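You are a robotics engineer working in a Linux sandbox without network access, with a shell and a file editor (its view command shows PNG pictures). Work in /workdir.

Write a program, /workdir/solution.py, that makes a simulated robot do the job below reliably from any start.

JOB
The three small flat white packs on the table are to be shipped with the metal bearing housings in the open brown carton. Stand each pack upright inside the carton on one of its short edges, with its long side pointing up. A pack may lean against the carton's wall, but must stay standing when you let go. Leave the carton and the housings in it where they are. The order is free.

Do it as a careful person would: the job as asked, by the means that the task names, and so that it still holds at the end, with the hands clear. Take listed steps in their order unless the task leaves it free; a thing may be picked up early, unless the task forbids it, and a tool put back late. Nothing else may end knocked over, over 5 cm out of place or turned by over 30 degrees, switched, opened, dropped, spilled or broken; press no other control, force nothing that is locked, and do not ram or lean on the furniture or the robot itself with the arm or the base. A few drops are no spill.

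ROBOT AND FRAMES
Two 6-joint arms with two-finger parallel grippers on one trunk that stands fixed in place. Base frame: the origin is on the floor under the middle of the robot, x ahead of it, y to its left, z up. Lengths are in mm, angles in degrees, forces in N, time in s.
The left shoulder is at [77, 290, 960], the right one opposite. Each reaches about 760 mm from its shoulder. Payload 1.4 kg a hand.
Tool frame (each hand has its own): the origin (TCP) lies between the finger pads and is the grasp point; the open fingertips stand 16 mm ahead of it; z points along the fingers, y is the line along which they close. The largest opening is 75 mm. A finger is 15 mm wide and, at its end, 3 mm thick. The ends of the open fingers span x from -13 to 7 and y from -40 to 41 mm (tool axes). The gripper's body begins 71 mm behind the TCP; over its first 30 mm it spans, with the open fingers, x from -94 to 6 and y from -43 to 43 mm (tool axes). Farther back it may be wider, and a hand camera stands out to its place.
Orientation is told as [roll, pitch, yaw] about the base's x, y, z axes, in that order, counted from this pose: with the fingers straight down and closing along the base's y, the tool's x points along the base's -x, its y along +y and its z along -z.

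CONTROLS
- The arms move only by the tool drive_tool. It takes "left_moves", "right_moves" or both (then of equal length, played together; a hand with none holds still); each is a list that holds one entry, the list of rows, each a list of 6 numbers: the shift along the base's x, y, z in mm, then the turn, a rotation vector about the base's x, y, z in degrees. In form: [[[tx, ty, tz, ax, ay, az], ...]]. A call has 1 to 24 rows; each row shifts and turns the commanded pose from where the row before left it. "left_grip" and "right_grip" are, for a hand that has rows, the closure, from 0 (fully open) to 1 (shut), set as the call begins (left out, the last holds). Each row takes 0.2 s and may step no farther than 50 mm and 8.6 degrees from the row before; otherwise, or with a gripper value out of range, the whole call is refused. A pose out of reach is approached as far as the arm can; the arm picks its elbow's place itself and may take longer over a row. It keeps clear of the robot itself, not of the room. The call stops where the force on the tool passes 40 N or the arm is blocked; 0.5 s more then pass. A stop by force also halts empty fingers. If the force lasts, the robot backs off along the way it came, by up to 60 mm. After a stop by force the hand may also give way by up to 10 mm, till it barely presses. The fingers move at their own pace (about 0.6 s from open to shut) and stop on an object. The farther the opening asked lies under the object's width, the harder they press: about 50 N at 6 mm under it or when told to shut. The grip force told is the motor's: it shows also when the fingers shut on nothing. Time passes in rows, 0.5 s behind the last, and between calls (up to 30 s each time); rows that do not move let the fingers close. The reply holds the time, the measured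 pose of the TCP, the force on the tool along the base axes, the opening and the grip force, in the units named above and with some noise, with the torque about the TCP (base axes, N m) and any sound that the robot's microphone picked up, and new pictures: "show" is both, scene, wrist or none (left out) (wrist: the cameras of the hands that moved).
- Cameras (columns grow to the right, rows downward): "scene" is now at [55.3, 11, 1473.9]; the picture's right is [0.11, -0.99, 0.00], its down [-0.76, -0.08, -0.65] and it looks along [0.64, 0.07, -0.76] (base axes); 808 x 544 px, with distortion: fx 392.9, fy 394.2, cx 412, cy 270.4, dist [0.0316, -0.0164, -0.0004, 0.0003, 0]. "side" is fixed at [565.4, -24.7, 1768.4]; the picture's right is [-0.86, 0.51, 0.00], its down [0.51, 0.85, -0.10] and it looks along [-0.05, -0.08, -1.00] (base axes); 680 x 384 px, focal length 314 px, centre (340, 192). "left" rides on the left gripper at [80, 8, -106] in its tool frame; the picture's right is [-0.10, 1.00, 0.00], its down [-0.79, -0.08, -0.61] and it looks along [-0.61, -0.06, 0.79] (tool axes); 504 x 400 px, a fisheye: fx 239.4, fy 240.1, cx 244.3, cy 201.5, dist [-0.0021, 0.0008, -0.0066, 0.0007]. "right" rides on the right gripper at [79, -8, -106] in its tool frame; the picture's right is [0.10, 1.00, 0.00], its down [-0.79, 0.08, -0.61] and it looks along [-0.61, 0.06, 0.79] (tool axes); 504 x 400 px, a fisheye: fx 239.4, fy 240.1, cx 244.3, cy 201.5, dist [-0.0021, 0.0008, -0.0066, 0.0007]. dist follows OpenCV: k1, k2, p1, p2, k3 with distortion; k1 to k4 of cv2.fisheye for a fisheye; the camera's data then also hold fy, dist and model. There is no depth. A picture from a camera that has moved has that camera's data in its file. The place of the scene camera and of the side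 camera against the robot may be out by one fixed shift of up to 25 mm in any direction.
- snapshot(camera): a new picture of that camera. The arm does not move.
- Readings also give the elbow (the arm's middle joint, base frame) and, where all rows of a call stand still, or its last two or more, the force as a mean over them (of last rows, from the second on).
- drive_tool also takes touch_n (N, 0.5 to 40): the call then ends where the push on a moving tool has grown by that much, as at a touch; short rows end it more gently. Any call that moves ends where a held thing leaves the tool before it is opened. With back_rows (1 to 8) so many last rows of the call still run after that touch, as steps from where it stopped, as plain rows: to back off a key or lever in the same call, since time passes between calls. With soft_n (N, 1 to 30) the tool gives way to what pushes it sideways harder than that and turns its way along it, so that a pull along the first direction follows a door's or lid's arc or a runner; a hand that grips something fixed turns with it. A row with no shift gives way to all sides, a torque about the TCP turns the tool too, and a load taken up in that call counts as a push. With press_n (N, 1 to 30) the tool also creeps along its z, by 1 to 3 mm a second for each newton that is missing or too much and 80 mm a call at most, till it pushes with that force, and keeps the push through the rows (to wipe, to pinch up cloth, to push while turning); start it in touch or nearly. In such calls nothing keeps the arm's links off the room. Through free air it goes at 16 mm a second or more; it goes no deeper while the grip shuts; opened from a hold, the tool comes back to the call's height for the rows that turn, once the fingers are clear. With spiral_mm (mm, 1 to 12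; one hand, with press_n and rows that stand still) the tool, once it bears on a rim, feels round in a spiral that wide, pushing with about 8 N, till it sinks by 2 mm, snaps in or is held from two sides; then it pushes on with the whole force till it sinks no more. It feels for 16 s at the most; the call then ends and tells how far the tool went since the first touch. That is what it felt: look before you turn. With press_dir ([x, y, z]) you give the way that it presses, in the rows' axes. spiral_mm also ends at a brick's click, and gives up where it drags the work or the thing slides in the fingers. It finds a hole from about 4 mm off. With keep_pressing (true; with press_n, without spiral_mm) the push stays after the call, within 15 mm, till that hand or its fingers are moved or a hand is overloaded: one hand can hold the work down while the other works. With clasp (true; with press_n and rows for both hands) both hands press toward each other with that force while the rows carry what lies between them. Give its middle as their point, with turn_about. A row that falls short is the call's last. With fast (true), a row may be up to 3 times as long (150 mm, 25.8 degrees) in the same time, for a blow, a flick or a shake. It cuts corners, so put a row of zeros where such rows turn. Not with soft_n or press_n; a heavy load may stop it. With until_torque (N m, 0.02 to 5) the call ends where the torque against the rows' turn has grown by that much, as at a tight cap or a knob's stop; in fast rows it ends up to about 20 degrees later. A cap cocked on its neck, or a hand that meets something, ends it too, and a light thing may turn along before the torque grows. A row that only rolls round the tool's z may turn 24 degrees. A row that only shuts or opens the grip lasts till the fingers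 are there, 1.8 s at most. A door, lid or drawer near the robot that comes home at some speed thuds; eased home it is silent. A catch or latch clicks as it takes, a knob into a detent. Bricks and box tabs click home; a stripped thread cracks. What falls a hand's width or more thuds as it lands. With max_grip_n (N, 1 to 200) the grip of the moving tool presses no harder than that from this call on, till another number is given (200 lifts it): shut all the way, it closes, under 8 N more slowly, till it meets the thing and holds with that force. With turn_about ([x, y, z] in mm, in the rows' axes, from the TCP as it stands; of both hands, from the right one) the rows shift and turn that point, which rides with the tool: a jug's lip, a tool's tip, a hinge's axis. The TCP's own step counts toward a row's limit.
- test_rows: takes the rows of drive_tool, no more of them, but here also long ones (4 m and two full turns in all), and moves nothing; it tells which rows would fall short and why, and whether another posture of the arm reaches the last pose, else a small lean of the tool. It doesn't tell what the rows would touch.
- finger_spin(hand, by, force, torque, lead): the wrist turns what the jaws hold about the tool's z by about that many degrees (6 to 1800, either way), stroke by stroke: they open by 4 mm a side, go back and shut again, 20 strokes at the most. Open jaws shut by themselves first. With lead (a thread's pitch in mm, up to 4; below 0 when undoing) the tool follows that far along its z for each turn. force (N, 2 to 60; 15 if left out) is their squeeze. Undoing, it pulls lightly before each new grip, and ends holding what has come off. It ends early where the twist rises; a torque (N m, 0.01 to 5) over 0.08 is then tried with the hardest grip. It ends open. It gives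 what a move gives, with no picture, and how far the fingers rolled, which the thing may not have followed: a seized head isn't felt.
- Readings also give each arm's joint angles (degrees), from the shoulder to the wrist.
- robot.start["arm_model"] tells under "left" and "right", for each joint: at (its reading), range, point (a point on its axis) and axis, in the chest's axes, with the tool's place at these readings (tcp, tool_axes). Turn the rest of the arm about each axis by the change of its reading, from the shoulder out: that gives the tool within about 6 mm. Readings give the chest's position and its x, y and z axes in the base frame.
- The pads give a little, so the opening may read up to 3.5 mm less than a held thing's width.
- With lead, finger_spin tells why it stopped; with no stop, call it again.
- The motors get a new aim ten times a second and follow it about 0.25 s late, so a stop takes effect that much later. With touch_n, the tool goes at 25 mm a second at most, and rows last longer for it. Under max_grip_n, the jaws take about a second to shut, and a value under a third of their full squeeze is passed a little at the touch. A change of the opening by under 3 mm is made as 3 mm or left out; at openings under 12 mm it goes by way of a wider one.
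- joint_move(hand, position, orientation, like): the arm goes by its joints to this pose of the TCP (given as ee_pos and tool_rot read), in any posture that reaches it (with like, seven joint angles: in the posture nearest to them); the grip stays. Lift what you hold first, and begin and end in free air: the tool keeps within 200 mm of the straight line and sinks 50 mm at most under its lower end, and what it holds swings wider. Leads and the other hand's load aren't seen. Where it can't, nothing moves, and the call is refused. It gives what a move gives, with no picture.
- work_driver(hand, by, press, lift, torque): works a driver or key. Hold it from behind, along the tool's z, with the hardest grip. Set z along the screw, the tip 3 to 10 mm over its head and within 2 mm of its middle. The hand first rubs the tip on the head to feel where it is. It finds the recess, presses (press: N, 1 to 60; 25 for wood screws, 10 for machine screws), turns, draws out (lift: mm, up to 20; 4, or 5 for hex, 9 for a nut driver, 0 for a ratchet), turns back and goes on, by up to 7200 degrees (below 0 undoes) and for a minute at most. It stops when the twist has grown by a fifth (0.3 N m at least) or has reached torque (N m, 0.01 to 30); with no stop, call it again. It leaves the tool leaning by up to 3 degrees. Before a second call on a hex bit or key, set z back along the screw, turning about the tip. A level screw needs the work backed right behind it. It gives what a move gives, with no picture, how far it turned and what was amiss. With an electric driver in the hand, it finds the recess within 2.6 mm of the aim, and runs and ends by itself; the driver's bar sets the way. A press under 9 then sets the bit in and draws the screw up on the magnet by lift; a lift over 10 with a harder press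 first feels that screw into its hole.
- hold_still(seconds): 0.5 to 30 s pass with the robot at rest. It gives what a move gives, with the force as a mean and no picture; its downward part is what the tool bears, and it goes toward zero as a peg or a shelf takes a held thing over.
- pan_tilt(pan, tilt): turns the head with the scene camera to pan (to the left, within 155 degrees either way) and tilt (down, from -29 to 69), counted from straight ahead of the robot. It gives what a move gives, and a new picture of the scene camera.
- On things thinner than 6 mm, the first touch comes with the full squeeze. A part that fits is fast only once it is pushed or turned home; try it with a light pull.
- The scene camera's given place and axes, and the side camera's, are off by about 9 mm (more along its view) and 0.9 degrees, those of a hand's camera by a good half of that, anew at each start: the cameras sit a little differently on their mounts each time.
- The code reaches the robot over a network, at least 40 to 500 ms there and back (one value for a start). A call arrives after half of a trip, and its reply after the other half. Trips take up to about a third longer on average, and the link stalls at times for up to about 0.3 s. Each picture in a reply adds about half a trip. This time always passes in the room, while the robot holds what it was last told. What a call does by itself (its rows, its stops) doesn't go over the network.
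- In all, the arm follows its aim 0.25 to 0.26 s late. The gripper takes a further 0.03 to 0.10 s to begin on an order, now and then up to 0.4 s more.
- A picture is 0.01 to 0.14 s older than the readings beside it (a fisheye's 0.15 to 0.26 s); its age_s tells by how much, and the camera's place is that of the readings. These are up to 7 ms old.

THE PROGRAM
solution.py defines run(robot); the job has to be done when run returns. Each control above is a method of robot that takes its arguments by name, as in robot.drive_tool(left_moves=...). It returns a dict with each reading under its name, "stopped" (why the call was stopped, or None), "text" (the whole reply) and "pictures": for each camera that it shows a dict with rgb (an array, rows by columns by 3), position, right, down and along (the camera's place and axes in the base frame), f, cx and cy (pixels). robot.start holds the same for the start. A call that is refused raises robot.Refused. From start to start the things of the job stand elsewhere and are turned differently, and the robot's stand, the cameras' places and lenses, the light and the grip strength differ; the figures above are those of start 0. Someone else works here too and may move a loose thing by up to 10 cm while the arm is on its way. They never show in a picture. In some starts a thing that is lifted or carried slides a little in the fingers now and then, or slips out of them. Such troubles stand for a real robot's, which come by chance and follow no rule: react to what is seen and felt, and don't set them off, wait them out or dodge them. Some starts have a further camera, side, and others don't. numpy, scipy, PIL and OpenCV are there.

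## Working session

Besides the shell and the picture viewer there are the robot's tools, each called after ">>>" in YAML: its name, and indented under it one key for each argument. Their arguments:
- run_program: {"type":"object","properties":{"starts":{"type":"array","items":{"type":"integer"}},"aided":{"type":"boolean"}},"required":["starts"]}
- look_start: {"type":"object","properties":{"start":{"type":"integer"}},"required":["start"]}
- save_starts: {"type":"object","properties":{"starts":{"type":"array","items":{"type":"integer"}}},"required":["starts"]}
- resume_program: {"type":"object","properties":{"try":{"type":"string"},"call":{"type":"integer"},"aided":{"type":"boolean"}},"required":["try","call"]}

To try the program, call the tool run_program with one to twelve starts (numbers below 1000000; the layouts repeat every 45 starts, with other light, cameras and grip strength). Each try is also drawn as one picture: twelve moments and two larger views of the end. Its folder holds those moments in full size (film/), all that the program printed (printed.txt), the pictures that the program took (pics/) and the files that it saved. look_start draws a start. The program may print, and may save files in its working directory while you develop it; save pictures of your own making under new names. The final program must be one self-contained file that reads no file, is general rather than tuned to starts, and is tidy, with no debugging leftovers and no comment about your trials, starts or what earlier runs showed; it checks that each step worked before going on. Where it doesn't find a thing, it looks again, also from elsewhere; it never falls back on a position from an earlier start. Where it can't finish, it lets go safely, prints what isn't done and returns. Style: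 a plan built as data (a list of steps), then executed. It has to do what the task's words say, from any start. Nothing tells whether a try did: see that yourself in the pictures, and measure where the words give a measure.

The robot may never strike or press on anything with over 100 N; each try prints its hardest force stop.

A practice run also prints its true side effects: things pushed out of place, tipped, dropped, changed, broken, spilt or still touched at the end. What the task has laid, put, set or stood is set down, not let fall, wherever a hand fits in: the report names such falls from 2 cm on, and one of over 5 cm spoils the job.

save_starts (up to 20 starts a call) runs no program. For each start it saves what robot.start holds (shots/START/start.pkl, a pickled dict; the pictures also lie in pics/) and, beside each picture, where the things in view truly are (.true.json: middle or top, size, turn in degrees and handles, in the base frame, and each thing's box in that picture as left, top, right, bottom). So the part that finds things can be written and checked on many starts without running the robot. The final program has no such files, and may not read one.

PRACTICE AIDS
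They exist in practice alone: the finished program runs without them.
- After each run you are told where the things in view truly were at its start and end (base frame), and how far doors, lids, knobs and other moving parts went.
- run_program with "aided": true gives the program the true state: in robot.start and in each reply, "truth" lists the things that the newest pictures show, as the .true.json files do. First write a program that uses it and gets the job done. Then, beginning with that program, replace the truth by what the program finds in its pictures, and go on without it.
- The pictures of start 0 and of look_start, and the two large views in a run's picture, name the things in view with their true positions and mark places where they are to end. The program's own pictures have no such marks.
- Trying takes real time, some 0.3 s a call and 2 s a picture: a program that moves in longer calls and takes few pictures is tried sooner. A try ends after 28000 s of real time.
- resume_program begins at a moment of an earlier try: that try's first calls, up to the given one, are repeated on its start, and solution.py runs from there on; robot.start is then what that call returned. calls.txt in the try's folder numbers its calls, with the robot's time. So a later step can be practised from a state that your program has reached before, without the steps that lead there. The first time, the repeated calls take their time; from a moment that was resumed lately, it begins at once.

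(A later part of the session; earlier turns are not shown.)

```bash
cd /workdir && cat lib/i_job.py
```

```text
# ----------------------------------------------------------------------------- the steps of the job

PACKS = 3
IN_HAND, STRAY = PACKS, PACKS + 1        # the numbers of a pack that is held, and of one that has fallen badly
SLACK_GRIP, LIGHT_GRIP, FIRM_GRIP = 2.0, 5.0, 9.0   # N; in the slack one a pack turns easily between the pads
HOME = {hand: shift([260, 450 * side, 1000]) @ DOWN for hand, side in SIDE.items()}


class Job:
    """What is known of the table, and the steps that work on it. A step raises Trouble unless it has worked."""

    def __init__(self, robot):
        self.belief = Belief()
        self.head = Head(robot, self.belief)
        self.arms = {hand: Arm(robot, hand, self.belief) for hand in SIDE}
        self.lying = {}                  # poses of the packs on the table, by number
        self.standing = []               # the slots in which packs have been stood
        self.stray = None                # the pose of a pack that neither lies flat on the table nor stands
        self.leads = []                  # the last places at which a pack was lost, each with the arm that lost it
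        self.sightings = []              # views of the place that is being searched, each with the carton's pose
        self.tries_left = collections.Counter(searching=3, fishing=12)
        self.housings = []
        self.mistakes = []               # what looked like a pack from afar, and not from near
        self.vain_moves = []             # ways in which the stray pack could not be drawn
        self.rolls = []
        self.table = None
        self.press = []                  # blocks that cover the press at the back of the table

    @property
    def carton(self):
        return carton_pose(self.belief)

    def loose_things(self, *but):
        packs = [pack_block(pack) for number, pack in self.lying.items() if number not in but]
        packs += [] if self.stray is None or STRAY in but else [pack_block(self.stray)]
        return packs + [Block(on_table(*middle, 0, 24), 24 * Z, radius) for middle, radius in self.rolls]

    def beside_carton(self, *but):
        return self.loose_things(*but) + self.press

    def blocks(self, *but):
        return self.beside_carton(*but) + ([] if self.table is None else [carton_block(self.carton)])

    def loaded(self):
        """The arm that holds a pack, if any."""
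        return next((arm for arm in self.arms.values() if arm.held is not None), None)

    def upright(self):
        return sum(slot.checked for slot in self.standing)

    def hide_carton(self, view, pack=None):
        """Takes the carton out of a picture; only its opening, if a pack is seen in front of one of its walls."""
        corners = box_corners(CARTON / 2)
        if pack is not None:
            depths = (inv(wall_frame(self.carton, np.arange(4), 0)) @ np.array([pack, view.pose])[:, None])[..., 0, 3]
            corners = corners[1::2] if (depths.max(0) < -WALL).any() else corners
        view.hide(carry(carton_middle(self.carton), filled(corners)), 2)

    # ---- moving about

    def travel(self, arm, goal):
        for _ in range(2):
            arm.way_out = []
            arm.swing(*plan_travel(arm, goal, self.blocks() + [TABLE_BLOCK], self.table))
            if distance(arm.tool(), goal) < 20:
                arm.settle(goal, within=6)
                return
            arm.anchor()
        arm.fail("did not get where it should", goal)

    def back_out(self, arm):
        way, arm.way_out = arm.way_out, []
        if way:
            arm.glide(*way)

    def park(self, arm):
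        self.back_out(arm)
        if arm.held is None and distance(arm.tool(), HOME[arm.hand]) > 60:
            self.travel(arm, HOME[arm.hand])

    def make_way(self, arm):
        self.park(self.arms[OTHER[arm.hand]])

    # ---- looking

    def missing(self):
        """How many packs are neither standing, nor held, nor surely seen on the table."""
        known = [slot for slot in self.standing if slot.found] + [p for p in self.lying.values() if not self.doubts(p)]
        return PACKS - len(known) - bool(self.loaded()) - (self.stray is not None)

    def keep_likeliest(self, cards):
        self.lying = {}
        self.lying = dict(enumerate(sorted(cards, key=self.doubts)[:max(self.missing(), 0)]))

    def note_packs(self, view):
        """Adds the packs that a picture shows on the table."""
        self.hide_carton(view)
        cards = list(self.lying.values())
        for card, _ in find_cards(view):
            if within_reach(place(card)) and all(distance(card, other) > 45 for other in cards):
                cards.append(card)
        self.keep_likeliest(cards)

    def survey(self):
        """Finds the carton, the packs and what else is on the table, with the head turned several ways if need be."""
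        for arm in self.arms.values():
            self.park(arm)
        if self.loaded():
            self.belief.loosen("carton", [30, 30, 8])
            self.measure_carton(self.loaded(), 110)
            return
        self.lying, view = {}, None
        for gaze in ((), (0, 55), (-25, 52), (25, 52), (0, 42)):
            picture = self.head.look(*gaze)
            if self.place_carton(picture):
                view = picture
                self.note_packs(view)
                if not self.missing():
                    break
        if view is None:
            raise Trouble("the carton is not to be seen")
        self.rolls = find_rolls(view)
        if not self.standing:
            self.table = Table(view, self.footprints())
            self.press = press_blocks(self.table.front @ shift(PRESS_BACK * X))

    def footprints(self):
        blocks = self.loose_things() + [carton_block(self.carton)]
        return np.vstack([carry(block.pose, box_corners(block.half + block.rounding / 2)) for block in blocks])

    def search_lost(self):
        """Notes where a pack was lost, and looks into the carton at once if it was over that."""
        self.stray = None
        for arm in self.arms.values():
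            self.back_out(arm)
            if arm.lost is not None:
                self.leads, arm.lost = [(arm, arm.lost), *self.leads[:2]], None
                if in_carton(self.carton, self.leads[0][1]) and not self.loaded():
                    self.search_at(*self.leads[0])

    def search(self):
        """Looks with the hands' cameras for the packs that the head has not seen, first where one was lost."""
        def wanted():
            return self.missing() > 0 and not self.loaded() and self.stray is None

        arms = sorted(self.arms.values(), key=lambda arm: -SIDE[arm.hand] * self.carton[1, 3])
        places = [(arm, place(self.carton) + [x, y * SIDE[arm.hand], 0])
                  for x, y in ((0, 0), (-170, 90), (0, 210), (150, 90)) for arm in arms]
        doubted = [(self.arms["left" if pack[1, 3] > 0 else "right"], place(pack))
                   for pack in self.lying.values() if self.doubts(pack)]
        for arm, middle in self.leads[:1] + doubted + self.leads[1:] + places:
            if wanted():
                with contextlib.suppress(Trouble):
                    self.search_at(arm, middle)
        self.tries_left["searching"] -= wanted()

    def search_at(self, arm, middle):
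        """Looks for one more pack, however it lies, in the carton or about a place on the table.

        The longer the search has been in vain, the fainter a likeness is taken up."""
        self.make_way(arm)
        arm.open_to(75)
        self.sightings, tried, least = [], [], 1.6 + 0.6 * self.tries_left["searching"]
        if in_carton(self.carton, middle):
            middle = place(self.carton)
            areas = [(carry(wall_frame(self.carton, wall, 0), vector(*np.mgrid[8:50:20, -1:1.1:0.25].reshape(2, -1), 40)
                            * [1, 90 if wall % 2 else 55, 1]), wall_frame(self.carton, wall, 0)[:3, 0]) for wall in range(4)]
        else:
            areas = [(vector(*np.mgrid[-90:91:30, -90:91:30].reshape(2, -1), TABLE + 20) + middle * (X + Y), Z)] * 2
        for points, facing in areas:
            self.look_into_carton(arm, points, tried, facing)
            tried.append(arm.tool())
        pack, score = self.best_stray(middle, 120)
        if score < least - 1.6:
            return
        self.sightings, tried = self.sightings[-1:], []
        inward = np.sign(pack[:3, 2] @ (place(self.carton) - place(pack))) * pack[:3, 2]
        for facing in (Z, inward, -inward):
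            self.look_into_carton(arm, carry(pack, box_corners(PACK / 2)), tried, facing)
            tried.append(arm.tool())
        pack, score = self.best_stray(place(pack), 25)
        if score > least:
            self.note_stray(arm, pack)

    def best_stray(self, middle, span):
        """The likeliest pose for a further pack within `span` of a place, in the views taken, and its score."""
        views = [copy.copy(view) for view, _ in self.sightings]
        for view, (_, carton) in zip(views, self.sightings):
            view.pose = self.carton @ inv(carton) @ view.pose
        known = [standing_pose(self.carton, slot, slot.out) for slot in self.standing if slot.found]
        known += [pack for pack in self.lying.values() if not self.doubts(pack)]
        poses = resting_poses(self.carton, middle, span)
        if not in_carton(self.carton, middle):
            clear = np.min([gap(poses, [0 * X], block)[:, 0] for block in self.blocks(*self.lying, STRAY)], axis=0)
            poses = poses[(clear > 5) & (self.table.margin(poses) > -30)]
        if not len(poses):
            raise Trouble("no pack can lie there")
        return find_stray(views, self.carton, self.housing_places(), known, poses)

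    def housing_places(self):
        return self.housings if len(self.housings) else [(x, y) for x in (-62, 0, 62) for y in (-28, 28)]

    def note_stray(self, arm, pack):
        inside = in_carton(self.carton, place(pack))
        stands = inside and as_standing(self.carton, pack)
        cards = [card for card in self.lying.values() if distance(card, pack) > 45]
        if inside:
            self.standing = [slot for slot in self.standing if slot.found]
        if stands:
            wall, along, out = stands
            self.standing.append(types.SimpleNamespace(hand=arm.hand, wall=wall, along=along, out=out, found=True,
                                                       checked=False))
        elif not inside and abs(pack[2, 2]) > 0.96:
            cards.append(on_table(*place(pack)[:2], heading(pack), PACK[2] / 2))
            self.mistakes = [card for card in self.mistakes if distance(card, pack) > 45]
        else:
            self.lying, self.stray, arm.lost = dict(enumerate(cards)), pack, place(pack)
            return
        self.keep_likeliest(cards)

    def doubts(self, card):
        """How many reasons there are to think that a white patch is no pack."""
        return sum(distance(card, other) < 35 for other in self.mistakes) + (distance(card, self.carton) > 450)

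    def place_carton(self, view):
        if "carton" in self.belief.slots and see_carton(self.head, view):
            return True
        carton = find_carton(view)
        if carton is None:
            return False
        known = heading(self.carton) if "carton" in self.belief.slots else 0.0
        self.belief.start("carton", [*place(carton)[:2], known + (heading(carton) - known + 90) % 180 - 90], [30, 30, 5])
        see_carton(self.head, view, 14, 0.7)
        return True

    def measure_carton(self, arm, radius):
        """Measures the carton from two places from which its floor and its whole outline show."""
        points = np.vstack([vector(*np.mgrid[-95:96:19, -55:56:22].reshape(2, -1), PLATE)[::2],
                            box_outline(CARTON * [0.65, 0.65, 1], 1000 * Z, 30.0)[0]])
        seen, tried = 0, []
        while seen < 2 and len(tried) < 5:
            blocks = [carton_block(shift(25 * Z) @ self.carton), *self.press]
            tried.append(plan_view(arm, self.carton, carry(self.carton, points), blocks, tried))
            self.travel(arm, tried[-1])
            seen += see_carton(arm, arm.look(), 25 if seen else radius, 0.7 if seen or len(tried) > 3 else 0.8) > 0
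        if not seen:
            raise Trouble(f"the {arm.hand} hand's camera does not find the carton")

    def orient(self, arm):
        """Learns from the carton how far the arm is from its readings, and where the housings lie."""
        self.make_way(arm)
        arm.forget()
        arm.knows_tips = see_fingertips(arm)
        self.measure_carton(arm, 70)
        arm.oriented = True
        if not len(self.housings):
            floor = carry(self.carton, vector(*np.mgrid[-95:96:19, -55:56:22].reshape(2, -1), PLATE))
            self.housings = find_housings(self.look_into_carton(arm, floor), self.carton)

    def look_into_carton(self, arm, points, away_from=(), facing=Z):
        self.travel(arm, plan_view(arm, self.carton, points, self.blocks(), away_from, facing))
        return self.add_sighting(arm)

    def add_sighting(self, arm):
        view = arm.look()
        self.sight_carton(arm, view)
        self.sightings.append((view, self.carton))
        return view

    def sight_carton(self, arm, view):
        """Measures the carton, searching farther and farther for it, and tells whether it is seen."""
        if see_carton(arm, view) or see_carton(arm, view, 20, 0.7):
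            return True
        self.belief.loosen("carton", [15, 15, 4])
        return see_carton(arm, view, 50, 0.7) > 0

    def mistake(self, arm, number, how, pose=None):
        """Ends a step on a pack that does not seem to lie as it was thought to."""
        self.mistakes.append(self.lying[number])
        arm.fail(how, pose)

    def miss(self, arm, number, how, pose=None):
        """Ends a grip that has gone amiss. After two in a row, the arm has to be oriented anew."""
        arm.misses += 1
        arm.oriented = arm.misses < 2
        self.mistake(arm, number, how, pose)

    def sight_pack(self, arm, number, radius):
        """Measures a lying pack from the hand's camera; it has to be within `radius` of where it is expected."""
        view = arm.look()
        self.hide_carton(view, self.lying[number])
        if not see_pack(arm, view, radius):
            self.mistake(arm, number, "does not see the pack where it was")
        self.lying[number] = pack_pose(self.belief)
        return self.lying[number]

    def approach(self, arm, number, hover):
        """Goes to a pose over a pack, and measures the pack and, if need be, the fingertips."""
        self.travel(arm, hover)
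        self.belief.start("pack", [*place(self.lying[number])[:2], heading(self.lying[number])], [12, 12, 6])
        pack = self.sight_pack(arm, number, 110)
        arm.knows_tips = arm.knows_tips or see_fingertips(arm)
        return pack

    def sight_held(self, arm):
        """Measures the carton and, if it hangs in view, the pack in the fingers."""
        view = arm.look()
        if swing_of(arm.held) < 20:
            held = see_held(arm, view)
            arm.held = arm.held if held is None else held
            arm.loose = held is None or place(inv(held) @ PAD)[0] < 3 - PACK[0] / 2
            if arm.loose:
                raise Trouble("the pack does not hang in the fingers as it should")
        if not self.sight_carton(arm, view):
            arm.fail("does not see the carton where it was")

    def line_up(self, arm, pose_of):
        """Goes to a pose that depends on where the carton and the held pack are, and measures both from there."""
        for _ in range(3):
            self.travel(arm, pose_of())
            self.sight_held(arm)
            if distance(arm.tool(), pose_of()) < 12:
                return
        arm.fail("cannot line up with the carton")

    def check(self, slot):
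        """Makes sure that a pack stands upright in its slot, from up to three places."""
        arm, slot.found, slot.checked = self.arms[slot.hand], False, False
        arm.lost, self.sightings, tried = place(self.carton), [], []
        self.make_way(arm)
        arm.open_to(75)
        arm.look()
        for _ in range(3):
            pack = standing_pose(self.carton, slot)
            self.look_into_carton(arm, carry(pack, box_corners([15, 30, 8]) + [-20, 0, 0]), tried, pack[:3, 2])
            tried.append(arm.tool())
            seen = see_standing(self.sightings[-2:], slot)
            if seen:
                break
        else:
            pack, score = max((self.best_stray(place(pack), span) for span in (25, 70)), key=lambda found: found[1])
            seen = score > 2.5 and as_standing(self.carton, pack)
        if not seen:
            raise Trouble("no pack is seen standing where it was put")
        slot.wall, slot.along, slot.out = seen
        slot.found, slot.checked, arm.lost = True, True, None

    # ---- handling

    def drag(self, taker, number):
        """Draws a pack over the table to where an arm can grip it."""
        plan = plan_drag(taker, self.pressers(taker), self.lying[number], self.blocks(number), self.table)
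        if not plan:
            raise Trouble("there is no way to draw the pack nearer")
        arm = plan.arm
        self.make_way(arm)
        arm.open_to(75)
        expected = self.lying[number]
        pack = self.approach(arm, number, drag_way(arm, expected, plan.path, plan.press)[0])
        if distance(pack, expected) > 30:
            raise Trouble("the pack has been moved")
        arm.open_to(0)
        path = plan.path + np.outer(DRAG_SHARES, place(expected) - place(pack))
        way = drag_way(arm, pack, path, plan.press)
        arm.way_out = [way[0]]
        for up in (22, 3):
            arm.glide(shift(up * Z) @ way[1])
            arm.settle(shift(up * Z) @ way[1], 2)
        depth = np.clip(0.6 * plan.press.tilt - 2, 12, 27)
        pressing = shift(-depth * (Z + 0.6 * way[1][:3, 2] * [1, 1, 0])) @ way[1:-1]
        arm.glide(pressing[0], pace=0.1)
        arm.way_out = [way[-1]]
        arm.glide(*pressing[1:], pace=0.14)
        self.lying[number] = shift(path[-1]) @ pack
        self.back_out(arm)
        arm.open_to(75)
        self.belief.start("pack", [*place(self.lying[number])[:2], heading(pack)], [12, 12, 6])
        self.sight_pack(arm, number, 45)

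    def pressers(self, taker):
        return taker, self.arms[OTHER[taker.hand]]

    def grip(self, arm, number):
        """Takes a pack across its width, near one end, and lifts it."""
        self.make_way(arm)
        arm.open_to(75)
        for attempt in range(4):
            plan = plan_grip(arm, self.lying[number], self.blocks(number))
            if not plan:
                self.mistake(arm, number, "has no way to grip the pack")
            hover = grip_way(self.lying[number], plan)[0]
            if attempt and row_share(step_between(arm.tool(), hover)) < 1.0:
                break
            self.approach(arm, number, hover)
        arm.way_out = [hover]
        arm.open_to(TAKE)
        for stage in (1, 2):
            pose = grip_way(self.lying[number], plan)[stage]
            arm.glide(pose)
            arm.settle(pose, 3)
            self.sight_pack(arm, number, 20)
        pack = self.lying[number]
        pose = grip_way(pack, plan)[-1]
        arm.glide(shift(1.5 * Z) @ pose, pace=0.25)
        if arm.settle(pose) > 9:
            self.miss(arm, number, "does not get down to the pack", pose)
        arm.squeeze = LIGHT_GRIP
        arm.drive([], rest=8, grip=1)
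        if not arm.grips(np.eye(4)):
            arm.open_to(TAKE)
            self.miss(arm, number, "missed the pack")
        held = inv(arm.tool()) @ pack @ turn(Z, plan.end)
        arm.held, arm.squeeze = put(held_at(swing_of(held)), np.eye(4), shift(place(held) * [1, 0, 1])), FIRM_GRIP
        arm.loose, arm.misses = False, 0
        del self.lying[number]
        arm.way_out = [shift(30 * Z) @ pose]
        self.back_out(arm)

    def lay_down(self, arm, taker, number):
        """Lays the held pack on the table where an arm can grip it well."""
        plan = plan_handover(arm, taker, self.blocks(), self.table)
        if not plan:
            raise Trouble("there is no place to lay the pack down")
        way = lay_way(arm.held, plan.pack)
        self.travel(arm, way[0])
        arm.way_out, arm.squeeze = way[:1], SLACK_GRIP
        arm.glide(*way[1:], pace=0.25)
        if arm.settle(way[-1], 2) > 10 and place(arm.tool())[2] - place(way[-1])[2] > 18:
            arm.fail("cannot get the pack down to the table")
        arm.open_to(75)
        self.lying[number] = plan.pack
        arm.way_out = way_to(way[-1])[2::-1]
        self.back_out(arm)

    def pivot(self, arm, swing):
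        """Turns the held pack between the pads, against the carton's outside, till it hangs as the slot needs."""
        for aim in (swing - 4, swing - 10, swing - 14, None):
            if swing_of(arm.held) < swing + 3:
                return
            if aim is None:
                arm.fail("cannot turn the pack between its pads")
            plan = plan_pivot(arm, self.carton, arm.held, aim, self.beside_carton(), self.table)
            if not plan:
                raise Trouble("there is no place to turn the pack upright")
            self.line_up(arm, lambda: pivot_way(self.carton, arm.held, aim, plan)[-1])
            way = pivot_way(self.carton, arm.held, aim, plan)
            self.travel(arm, way[0])
            arm.way_out, arm.squeeze = way[-2:], SLACK_GRIP
            for poses in (way[1:3], way[3:5], way[5:7]):
                arm.glide(*poses, pace=0.4)
                arm.settle(poses[-1], 3)
            arm.held, arm.squeeze = swung(arm.held, swing_of(arm.held) - aim), FIRM_GRIP
            self.back_out(arm)
            self.sight_held(arm)

    def lower(self, arm, slot):
        """Lets the pack down along the wall into the gap beside the housings, and lets go once it is down."""
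        self.line_up(arm, lambda: slot_way(arm, self.carton, slot, arm.held)[0])
        if swing_of(arm.held) > slot_swing(slot) + 5:
            raise Trouble("the pack has turned in the fingers")
        way = slot_way(arm, self.carton, slot, arm.held)
        arm.settle(way[0], 3)
        arm.way_out = way[2::-1]
        arm.glide(*way[1:4], pace=0.4)
        if arm.settle(way[3], 2) > 12 or place(arm.tool())[2] - place(way[3])[2] > 7:
            arm.fail("is held up on its way into the carton")
        see_carton(arm, arm.look())
        arm.held, arm.squeeze = swung(arm.held, min(swing_of(arm.held) - slot_swing(slot), 0)), LIGHT_GRIP
        way = slot_way(arm, self.carton, slot, arm.held)
        arm.way_out = way[3::-1]
        for pose, leeway in zip(way[4:7] + [shift(-Z) @ way[7]], (6, 6, 6, 11)):
            arm.glide(pose, pace=0.2)
            arm.settle(pose, 1.5, 2)
            if place(arm.tool())[2] - place(pose)[2] > leeway:
                arm.fail("cannot get the pack down to the carton's floor")
        arm.open_to(LET_GO)
        slot.out, slot.found, slot.checked = 4.0, True, False
        self.standing.append(slot)
        arm.way_out = [way[1], way[0]]
        arm.glide(way[8], pace=0.15)
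        self.back_out(arm)

    def walls_at(self, pack):
        return walls_of(self.carton) if in_carton(self.carton, place(pack)) else [carton_block(self.carton)]

    def around_stray(self):
        """The height at which a stray pack is in free air, and what a hand has to keep off below that."""
        blocks = self.beside_carton(STRAY) + [TABLE_BLOCK] + self.walls_at(self.stray)
        if not in_carton(self.carton, place(self.stray)):
            return self.stray[2, 3] + 75, blocks
        standing = [pack_block(pack) for pack in self.standing_poses()]
        return RIM + 30, blocks + standing + housing_blocks(self.carton, self.housing_places())

    def fishing_plan(self, arm, move=0 * X):
        """How an arm can grip the stray pack, once that has been drawn along by `move`."""
        top, blocks = self.around_stray()
        plan = plan_fishing(arm, shift(move) @ self.stray, top, blocks, self.walls_at(self.stray))
        if plan:
            plan.way = fishing_way(arm, self.stray, top, plan)
        return plan

    def fish(self, arm):
        """Grips a stray pack and lifts it clear."""
        self.make_way(arm)
        arm.open_to(75)
        self.travel(arm, self.fishing_plan(arm).way[0])
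        self.add_sighting(arm)
        self.stray = self.best_stray(place(self.stray), 6)[0]
        plan = self.fishing_plan(arm)
        if not plan:
            arm.fail("has no way to grip the fallen pack")
        self.travel(arm, plan.way[0])
        arm.open_to(plan.opening)
        for start, end in ((0, 3), (3, 6), (6, 7)):
            arm.way_out = plan.way[start::-1]
            arm.glide(*plan.way[start + 1:end + 1], pace=0.25)
            if arm.settle(plan.way[end], 1.5) > 7:
                arm.fail("does not get down to the fallen pack", plan.way[end])
        arm.squeeze = FIRM_GRIP
        arm.drive([], rest=8, grip=1)
        plan.twist = plan.lean = 0
        held = inv(fishing_grip(plan)) @ turn(X, plan.face % 180)
        if not arm.grips(held):
            arm.open_to(plan.opening)
            arm.fail("missed the fallen pack")
        self.stray, arm.lost, arm.held, arm.loose = None, None, held, True
        self.keep_likeliest(list(self.lying.values()))
        self.back_out(arm)

    def nudge(self, arm, way):
        """Draws a stray pack that cannot be gripped into the open."""
        self.make_way(arm)
        self.travel(arm, way[0])
        arm.open_to(0)
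        arm.way_out = way[2::-1]
        arm.glide(*way[1:4], pace=0.3)
        if arm.settle(way[3], 2) > 8:
            arm.fail("does not get down to the fallen pack", way[3])
        arm.way_out = way[6:]
        arm.glide(*shift(-14 * Z) @ way[4:6], pace=0.1)
        self.back_out(arm)
        middle, self.stray = place(self.stray), None
        self.search_at(arm, middle)
        stuck = self.stray is not None and distance(self.stray, shift(middle)) < 8
        self.vain_moves = self.vain_moves + [unit(place(way[5]) - place(way[4]))] if stuck else []

    def confirm_slot(self, slot):
        if not slots_fit(self.arms, self.carton, choices(**{name: [value] for name, value in vars(slot).items()
                                                             if name != "cost"}), self.standing_poses()).all():
            raise Trouble("a pack stands too near the place that was meant for the next one")

    def standing_poses(self):
        return [standing_pose(self.carton, slot, slot.out) for slot in self.standing]
```

```bash
cd /workdir && cat lib/j_run.py; cat exp/k2.py
```

```text
# ----------------------------------------------------------------------------- the plan

Step = collections.namedtuple("Step", "what action arguments")
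HANDOVER, NO_WAY = 22.0, 100.0           # costs
ROUNDS = 20


def grip_step(job, arm, number):
    return Step(f"grip the pack with the {arm.hand} hand", job.grip, (arm, number))


def handover_steps(job, giver, taker, number):
    return [Step(f"lay the pack down for the {taker.hand} hand", job.lay_down, (giver, taker, number)),
            grip_step(job, taker, number)]


def check_step(job, slot):
    return Step("check that the pack stands", job.check, (slot,))


def routes(job, number, gone):
    """For each hand, what it costs to get a pack well into it once the packs `gone` are away, and the steps."""
    if number == IN_HAND:
        arm = job.loaded()
        found = {hand: (HANDOVER, handover_steps(job, arm, taker, number)) for hand, taker in job.arms.items()}
        if not arm.loose and (swing_of(arm.held) < 0
                              or plan_pivot(arm, job.carton, arm.held, -20, job.beside_carton(), job.table)):
            found[arm.hand] = (0.0, [])
        return found
    found, pack, blocks = {hand: [] for hand in SIDE}, job.lying[number], job.blocks(number, *gone)
    for hand, arm in job.arms.items():
        grip, steps = plan_grip(arm, pack, blocks), [grip_step(job, arm, number)]
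        cost = grip.cost if grip else NO_WAY
        drag = cost > 9 and plan_drag(arm, job.pressers(arm), pack, blocks, job.table)
        if drag and drag.cost < cost:
            cost, grip, steps = drag.cost, drag.grip, [Step("draw the pack nearer", job.drag, (arm, number))] + steps
        for taker in job.arms.values():
            if taker is arm and grip and grip.tilt >= LEAST_TILT:
                found[hand].append((cost, steps))
            else:
                found[taker.hand].append((cost + HANDOVER * (taker is not arm),
                                          steps + handover_steps(job, arm, taker, number)))
    return {hand: min(ways, key=lambda way: way[0]) for hand, ways in found.items()}


def open_slots(job):
    """The places at which either hand can still stand a pack; tight ones cost more."""
    slots = find_slots(job.arms["left"], job.carton, job.press) + find_slots(job.arms["right"], job.carton, job.press)
    slots.cost = slots.cost + (20 - slot_gap(slots, job.housings)) ** 2 + 2 * (slots.wall % 2 == 0)
    packs = job.standing_poses() + ([] if job.stray is None else [job.stray])
    return slots[slots_fit(job.arms, job.carton, slots, packs).all(0)]


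def plan_looking(job):
    survey = Step("survey the table", job.survey, ())
    orient = [Step(f"orient the {hand} arm", job.orient, (arm,)) for hand, arm in job.arms.items() if not arm.oriented]
    return [Step("look for a pack that was lost over the carton", job.search_lost, ()), survey, *orient,
            *([survey] if orient else []), Step("look for hidden packs", job.search, ())]


def stray_moves(job):
    """Moves that may bring the stray pack to where it can be gripped, the most promising first.

    A pack that leans on a housing with its foot in the gap is not drawn farther that way, as it would wedge."""
    def cost_after(move):
        plans = [job.fishing_plan(arm, move) for arm in job.arms.values()]
        return (min((plan.cost for plan in plans if plan), default=NO_WAY) + np.linalg.norm(move) / 15
                + NO_WAY * sum(vain @ unit(move) > 0.8 for vain in job.vain_moves)
                + distance(shift(move) @ pack, job.carton) / (20 if in_carton(job.carton, place(pack)) else -20))

    pack, flat = job.stray, lies_flat(job.stray)
    first, lean = unit(pack[:3, 0 if flat else 2] * (X + Y)), -pack[:3, 2] * pack[2, 2] * (pack[2, 3] < TABLE + 34)
    moves = [length * carry(turn(Z, angle), [first])[0]
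             for angle, length in (itertools.product(range(0, 360, 45), (28, 55)) if flat else zip(range(0, 360, 90), [28] * 4))]
    walls = job.walls_at(pack)
    return sorted((move for move in moves if lean @ unit(move) < 0.25
                   and pack_room(shift(np.outer((0.3, 0.6, 1), move)) @ pack, walls).min() > min(pack_room(pack, walls), 0) - 3),
                  key=cost_after)[:4]


def righting_moves(job):
    """Moves that tip the stray pack upright, or far enough to settle so, if it leans off a wall with its foot there."""
    leaning = in_carton(job.carton, place(job.stray)) and as_standing(job.carton, job.stray, 40)
    if not leaning or job.vain_moves:
        return []
    wall, _, out = leaning
    return [(left - out) * wall_frame(job.carton, wall, 0)[:3, 0] for left in (-3, 3, 7, 10) if out > left + 3]


def nudge_steps(job, what, moves):
    """The step for the first of the moves that a hand can make with the stray pack."""
    top, blocks = job.around_stray()
    for move in moves:
        nudges = [(plan, arm) for arm in job.arms.values() if (plan := plan_nudge(arm, job.stray, move, top, blocks))]
        if nudges:
            plan, arm = min(nudges, key=lambda nudge: nudge[0].cost)
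            return [Step(what, job.nudge, (arm, nudge_way(job.stray, move, top, plan)))]
    return []


def plan_recovery(job):
    """The step that rights a pack which has fallen badly, picks it up, or draws it to where it can be picked up."""
    if job.stray is None or job.loaded() or job.tries_left["fishing"] <= 0:
        return []
    job.tries_left["fishing"] -= 1
    righting = nudge_steps(job, "tip the leaning pack upright", righting_moves(job))
    if righting:
        return righting
    grips = [(plan.cost, hand) for hand, arm in job.arms.items() if (plan := job.fishing_plan(arm))]
    fishing = [Step("pick up the fallen pack", job.fish, (job.arms[hand],)) for _, hand in sorted(grips)[:1]]
    if grips and min(grips)[0] < HANDOVER:
        return fishing
    return nudge_steps(job, "draw the fallen pack into the open", stray_moves(job)) or fishing


def plan_packing(job):
    """The steps that stand the packs which are left, in the order and at the places that are easiest."""
    first = (IN_HAND,) if job.loaded() else ()
    if not first and not job.lying:
        return [check_step(job, slot) for slot in job.standing]
    route = functools.cache(lambda number, gone: routes(job, number, gone))
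    orders = {order: [route(number, frozenset(order[:n])) for n, number in enumerate(order)]
              for order in (first + rest for rest in itertools.permutations(job.lying))}
    slots = open_slots(job)
    order, slots = assign(slots, slots_fit(job.arms, job.carton, slots, standing_pose(job.carton, slots)),
                          {order: [[way[hand][0] for hand in SIDE] for way in ways] for order, ways in orders.items()})
    if not order:
        raise Trouble("there is no place left in the carton that a hand can reach")
    plan = []
    for way, slot in zip(orders[order], slots):
        arm = job.arms[slot.hand]
        plan += [Step("confirm that the next place is free", job.confirm_slot, (slot,)), *way[slot.hand][1],
                 Step("turn the pack upright", job.pivot, (arm, slot_swing(slot))),
                 Step("stand the pack in the carton", job.lower, (arm, slot)), check_step(job, slot)]
    return plan + [check_step(job, slot) for slot in job.standing + slots[:-1]]


def plan_closing(job):
    """Lays down a pack that is still held, and takes both hands clear."""
    arm = job.loaded()
    plan = [Step("back out", job.back_out, (arm,)), Step("lay the pack down", job.lay_down, (arm, arm, IN_HAND))]
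    return (plan if arm else []) + [Step(f"park the {hand} arm", job.park, (arm,)) for hand, arm in job.arms.items()]


def execute(plan):
    for step in plan:
        print(step.what)
        step.action(*step.arguments)


def attempt(job, *planners):
    """Makes and executes the plans in turn, and tells whether all their steps have worked."""
    try:
        for planner in planners:
            execute(planner(job))
    except (Trouble, ValueError, IndexError, cv2.error) as trouble:
        print("trouble:", trouble)
        return False
    return True


def run(robot):
    job = Job(robot)
    for _ in range(ROUNDS):
        worked = attempt(job, plan_looking, *[plan_recovery] * 3, plan_packing)
        if worked and (job.upright() >= PACKS or min(job.tries_left.values()) <= 0):
            break
    for _ in range(3):
        if attempt(job, plan_closing):
            break
    if job.upright() < PACKS:
        print(f"not done: {PACKS - job.upright()} of the {PACKS} packs could not be seen standing upright in the carton")


import pickle,sys,traceback,builtins
np.set_printoptions(precision=1,suppress=True,linewidth=200)
LOG=[]; OUT=[]; JOB=[]
def print(*a,**k):
    if a[0]=='trouble:' and not isinstance(a[1],Trouble): OUT.append(traceback.format_exc()); a=('trouble: EXC',a[1])
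    OUT.append(' '.join(str(x) for x in a))
class Spy:
    def __init__(s,robot): s.r=robot; s.start=robot.start; s.shot=None; s.t=0; s.n=0; s.truth={}
    def __getattr__(s,n):
        f=getattr(s.r,n)
        if n=='Refused': return f
        def g(**k):
            r=f(**k); s.n+=1; s.t=r.get('time_s',s.t)
            if r.get('pictures'):
                s.shot=r
                for t in r.get('truth') or []:
                    if t['name']=='open carton': s.truth['c']=t
            if n in ('drive_tool','joint_move'):
                odd=[l for l in r['text'].split('\n') if not l.startswith(('left_','right_','time_s','chest','head pan')) and 'allow a turn' not in l and l.strip()]
                odd=[l for l in odd if 'so far' not in l]
                if odd:
                    h='left' if 'left_moves' in k or k.get('hand')=='left' else 'right'; print('    TEXT',s.n,' | '.join(odd)[:120],r[h+'_ee_pos'],r[h+'_tool_rot'],r[h+'_contact_force'])
            return r
        return g
def true_carton(robot):
    c=robot.truth['c']; Ct=on_table(*c['centre'][:2],c['yaw'])
    return Ct@turn(Z,180) if abs((heading(JOB[0].carton)-c['yaw']+180)%360-180)>90 else Ct
def truth_text(robot,pose):
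    ps=[t for t in (robot.shot.get('truth') or []) if t['name']=='blister pack']
    e=place(inv(JOB[0].carton)@pose); s=f" est(c) {e}"
    if not ps or 'c' not in robot.truth: return s
    p=min(ps,key=lambda t:np.linalg.norm(np.array(t['centre'])-place(pose))); t=place(inv(true_carton(robot))@shift(p['centre']))
    return s+f" true-est {t-e} tilt {p['tilt']}"
def wrap(name,after):
    f=globals()[name]
    def g(*a,**k):
        r=f(*a,**k); after(r,*a); return r
    globals()[name]=g
def entry(eye,tag):
    j=JOB[0]; B=j.belief
    e=dict(tag=tag,pic=eye.robot.shot['pictures'][getattr(eye,'hand','scene')],truth=eye.robot.shot.get('truth'),cam=eye.camera(),carton=j.carton if 'carton' in B.slots else None,standing=[inv(j.carton)@p for p in j.standing_poses()],step=STEP[0])
    if hasattr(eye,'hand'): e.update(tool=eye.tool(),opening=eye.opening,mount=eye.mount(),held=eye.held,hand=eye.hand)
    if LOG and LOG[-1]['pic'] is e['pic']: e['tag']=LOG[-1]['tag']+' '+tag if tag not in LOG[-1]['tag'] else LOG[-1]['tag']; LOG[-1]={**LOG[-1],**e}
    else: LOG.append(e)
    return LOG[-1]
def a_carton(r,eye,view,*a):
    entry(eye,'c'); s=f"  [{len(LOG)-1}] carton {r:.2f} {a or ''} {eye.belief.of('carton')}"
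    if getattr(eye,'held',None) is not None: s+=f" swing {swing_of(eye.held):.1f} pinch {place(inv(eye.held)@PAD)}"+truth_text(eye.robot,eye.tool()@eye.held)
    print(s)
def a_pack(r,arm,view,*a):
    e=entry(arm,'p'); e['pack']=pack_pose(arm.belief); print(f"  [{len(LOG)-1}] pack {r:.0f} {'F'*bool(arm.flipped)} {arm.belief.of('pack')}"+truth_text(arm.robot,e['pack']))
HELD=[]
def a_held(r,arm,view,*a):
    entry(arm,'h'); HELD.append(f"{SC[0]:.2f}")
SC=[0]
wrap('search',lambda r,*a:SC.__setitem__(0,r[1]))
wrap('see_standing',lambda r,S,slot:(print("  standing",'/'.join(WM),np.array(r or 0,float),truth_text(JOB[0].head.robot,standing_pose(S[-1][1],slot))),WM.clear()))
WM=[]; wrap('wall_match',lambda r,*a:WM.append(f"{r[1]:.2f}"))
wrap('see_carton',a_carton); wrap('see_pack',a_pack); wrap('see_held',a_held)
_sh=Job.sight_held
def sight_held(s,arm):
    b=swing_of(arm.held); HELD.clear(); r=_sh(s,arm); OUT[-1]+=f" (was {b:.0f}; {' '.join(HELD)})"; return r
Job.sight_held=sight_held
wrap('see_fingertips',lambda r,arm:print('  tips',r,arm.belief.of(arm.errors[3])))
wrap('find_housings',lambda r,*a:print('  housings',[tuple(int(v) for v in x) for x in r]))
def a_stray(r,views,*a):
    print(f"  stray {r[1]:.1f} n{len(views)} tilt {np.degrees(np.arccos(abs(r[0][2,2]))):.0f} up {np.degrees(np.arccos(abs(r[0][2,0]))):.0f}",truth_text(JOB[0].head.robot,r[0])); LOG[-1]['stray']=r[0]
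wrap('find_stray',a_stray)
_fp=Job.fishing_plan
def fishing_plan(s,arm,*a):
    r=_fp(s,arm,*a)
    if not a: print('   fishing',arm.hand,r and short(types.SimpleNamespace(**{k:v for k,v in vars(r).items() if k!='way'})))
    return r
Job.fishing_plan=fishing_plan
def short(r): return r and ' '.join(f"{k}={round(float(v),1) if isinstance(v,(int,float,np.number)) else '('+short(v)+')' if isinstance(v,types.SimpleNamespace) else (place(v) if len(v)==4 else v[-1]) if np.ndim(v)==2 else getattr(v,'hand',v)}" for k,v in vars(r).items() if k!='grip')
wrap('plan_nudge',lambda r,arm,p,m,*a:print('   nudge',arm.hand,m,short(r)))
for nm in ('plan_pivot','plan_handover','plan_drag'): wrap(nm,lambda r,*a,nm=nm:STEP[0]!='plan' and print('  ',nm,short(r)))
_settle=Arm.settle
def settle(s,pose,*a,**k):
    n=s.robot.n; r=_settle(s,pose,*a,**k); fn=sys._getframe(1).f_code.co_name
    if fn in ('lower','fish','nudge') or r>6: print(f"    {fn} #{s.robot.n} n{s.robot.n-n} off {step_between(pose,s.tool())[:3]} F {s.force} w {s.opening} q {s.reply[s.hand+'_joint angles'][3]:.0f}")
    return r
Arm.settle=settle
_drive=Arm.drive
def drive(s,*a,**k):
    _drive(s,*a,**k)
    ps=[t['centre'] for t in s.reply.get('truth') or [] if t['name']=='blister pack']
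    if s.held is not None and ps and 'c' in s.robot.truth:
        e=place(true_carton(s.robot)@inv(JOB[0].carton)@s.tool()@s.held); d=min((np.array(p)-e for p in ps),key=np.linalg.norm)
        if 16<np.linalg.norm(d)<80: print(f"    DRIFT #{s.robot.n} {sys._getframe(2).f_code.co_name} {d} q3 {s.reply[s.hand+'_joint angles'][3]}")
Arm.drive=drive
STEP=['']
def execute(plan):
    for step in plan:
        STEP[0]=step.action.__name__
        if STEP[0] not in ('confirm_slot','park','search_lost','search'): print(f"#{JOB[0].head.robot.n} t{JOB[0].head.robot.t}",step.what,*[short(a) if hasattr(a,'cost') else getattr(a,'hand',a) for a in step.arguments if not isinstance(a,list)])
        step.action(*step.arguments)
    STEP[0]='plan'
_init=Job.__init__
def init(s,robot): JOB.append(s); _init(s,robot)
Job.__init__=init
_run=run
def run(robot):
    spy=Spy(robot)
    if not all(c in (robot.start.get('pictures') or {}) for c in ('left','right','scene')):
        spy.start={**robot.hold_still(seconds=0.5),'pictures':{c:robot.snapshot(camera=c)['pictures'][c] for c in ('left','right','scene')}}
    try: _run(spy)
    except Exception: print(traceback.format_exc()); print('trouble: CRASH')
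    finally:
        if 'c' in spy.truth:
            spy.pan_tilt(pan=0,tilt=52); seen={}
            for l in LOG[-8:]+[dict(truth=spy.shot.get('truth'))]:
                for t in l['truth'] or []:
                    if t['name']=='blister pack' and l.get('held') is None: seen[tuple(t['centre'])]=t
            print('done',[f"{place(inv(true_carton(spy))@shift(c)).round()} {t['tilt']}" for c,t in seen.items() if abs(place(inv(true_carton(spy))@shift(c))[1])<72 and abs(place(inv(true_carton(spy))@shift(c))[0])<112])
        pickle.dump(LOG[:110],open('log.pkl','wb')); open('log.txt','w').write('\n'.join(OUT)+'\n')
        builtins.print('\n'.join(l[:130] for l in OUT if l.lower().startswith(('trouble','not done','done'))))
```

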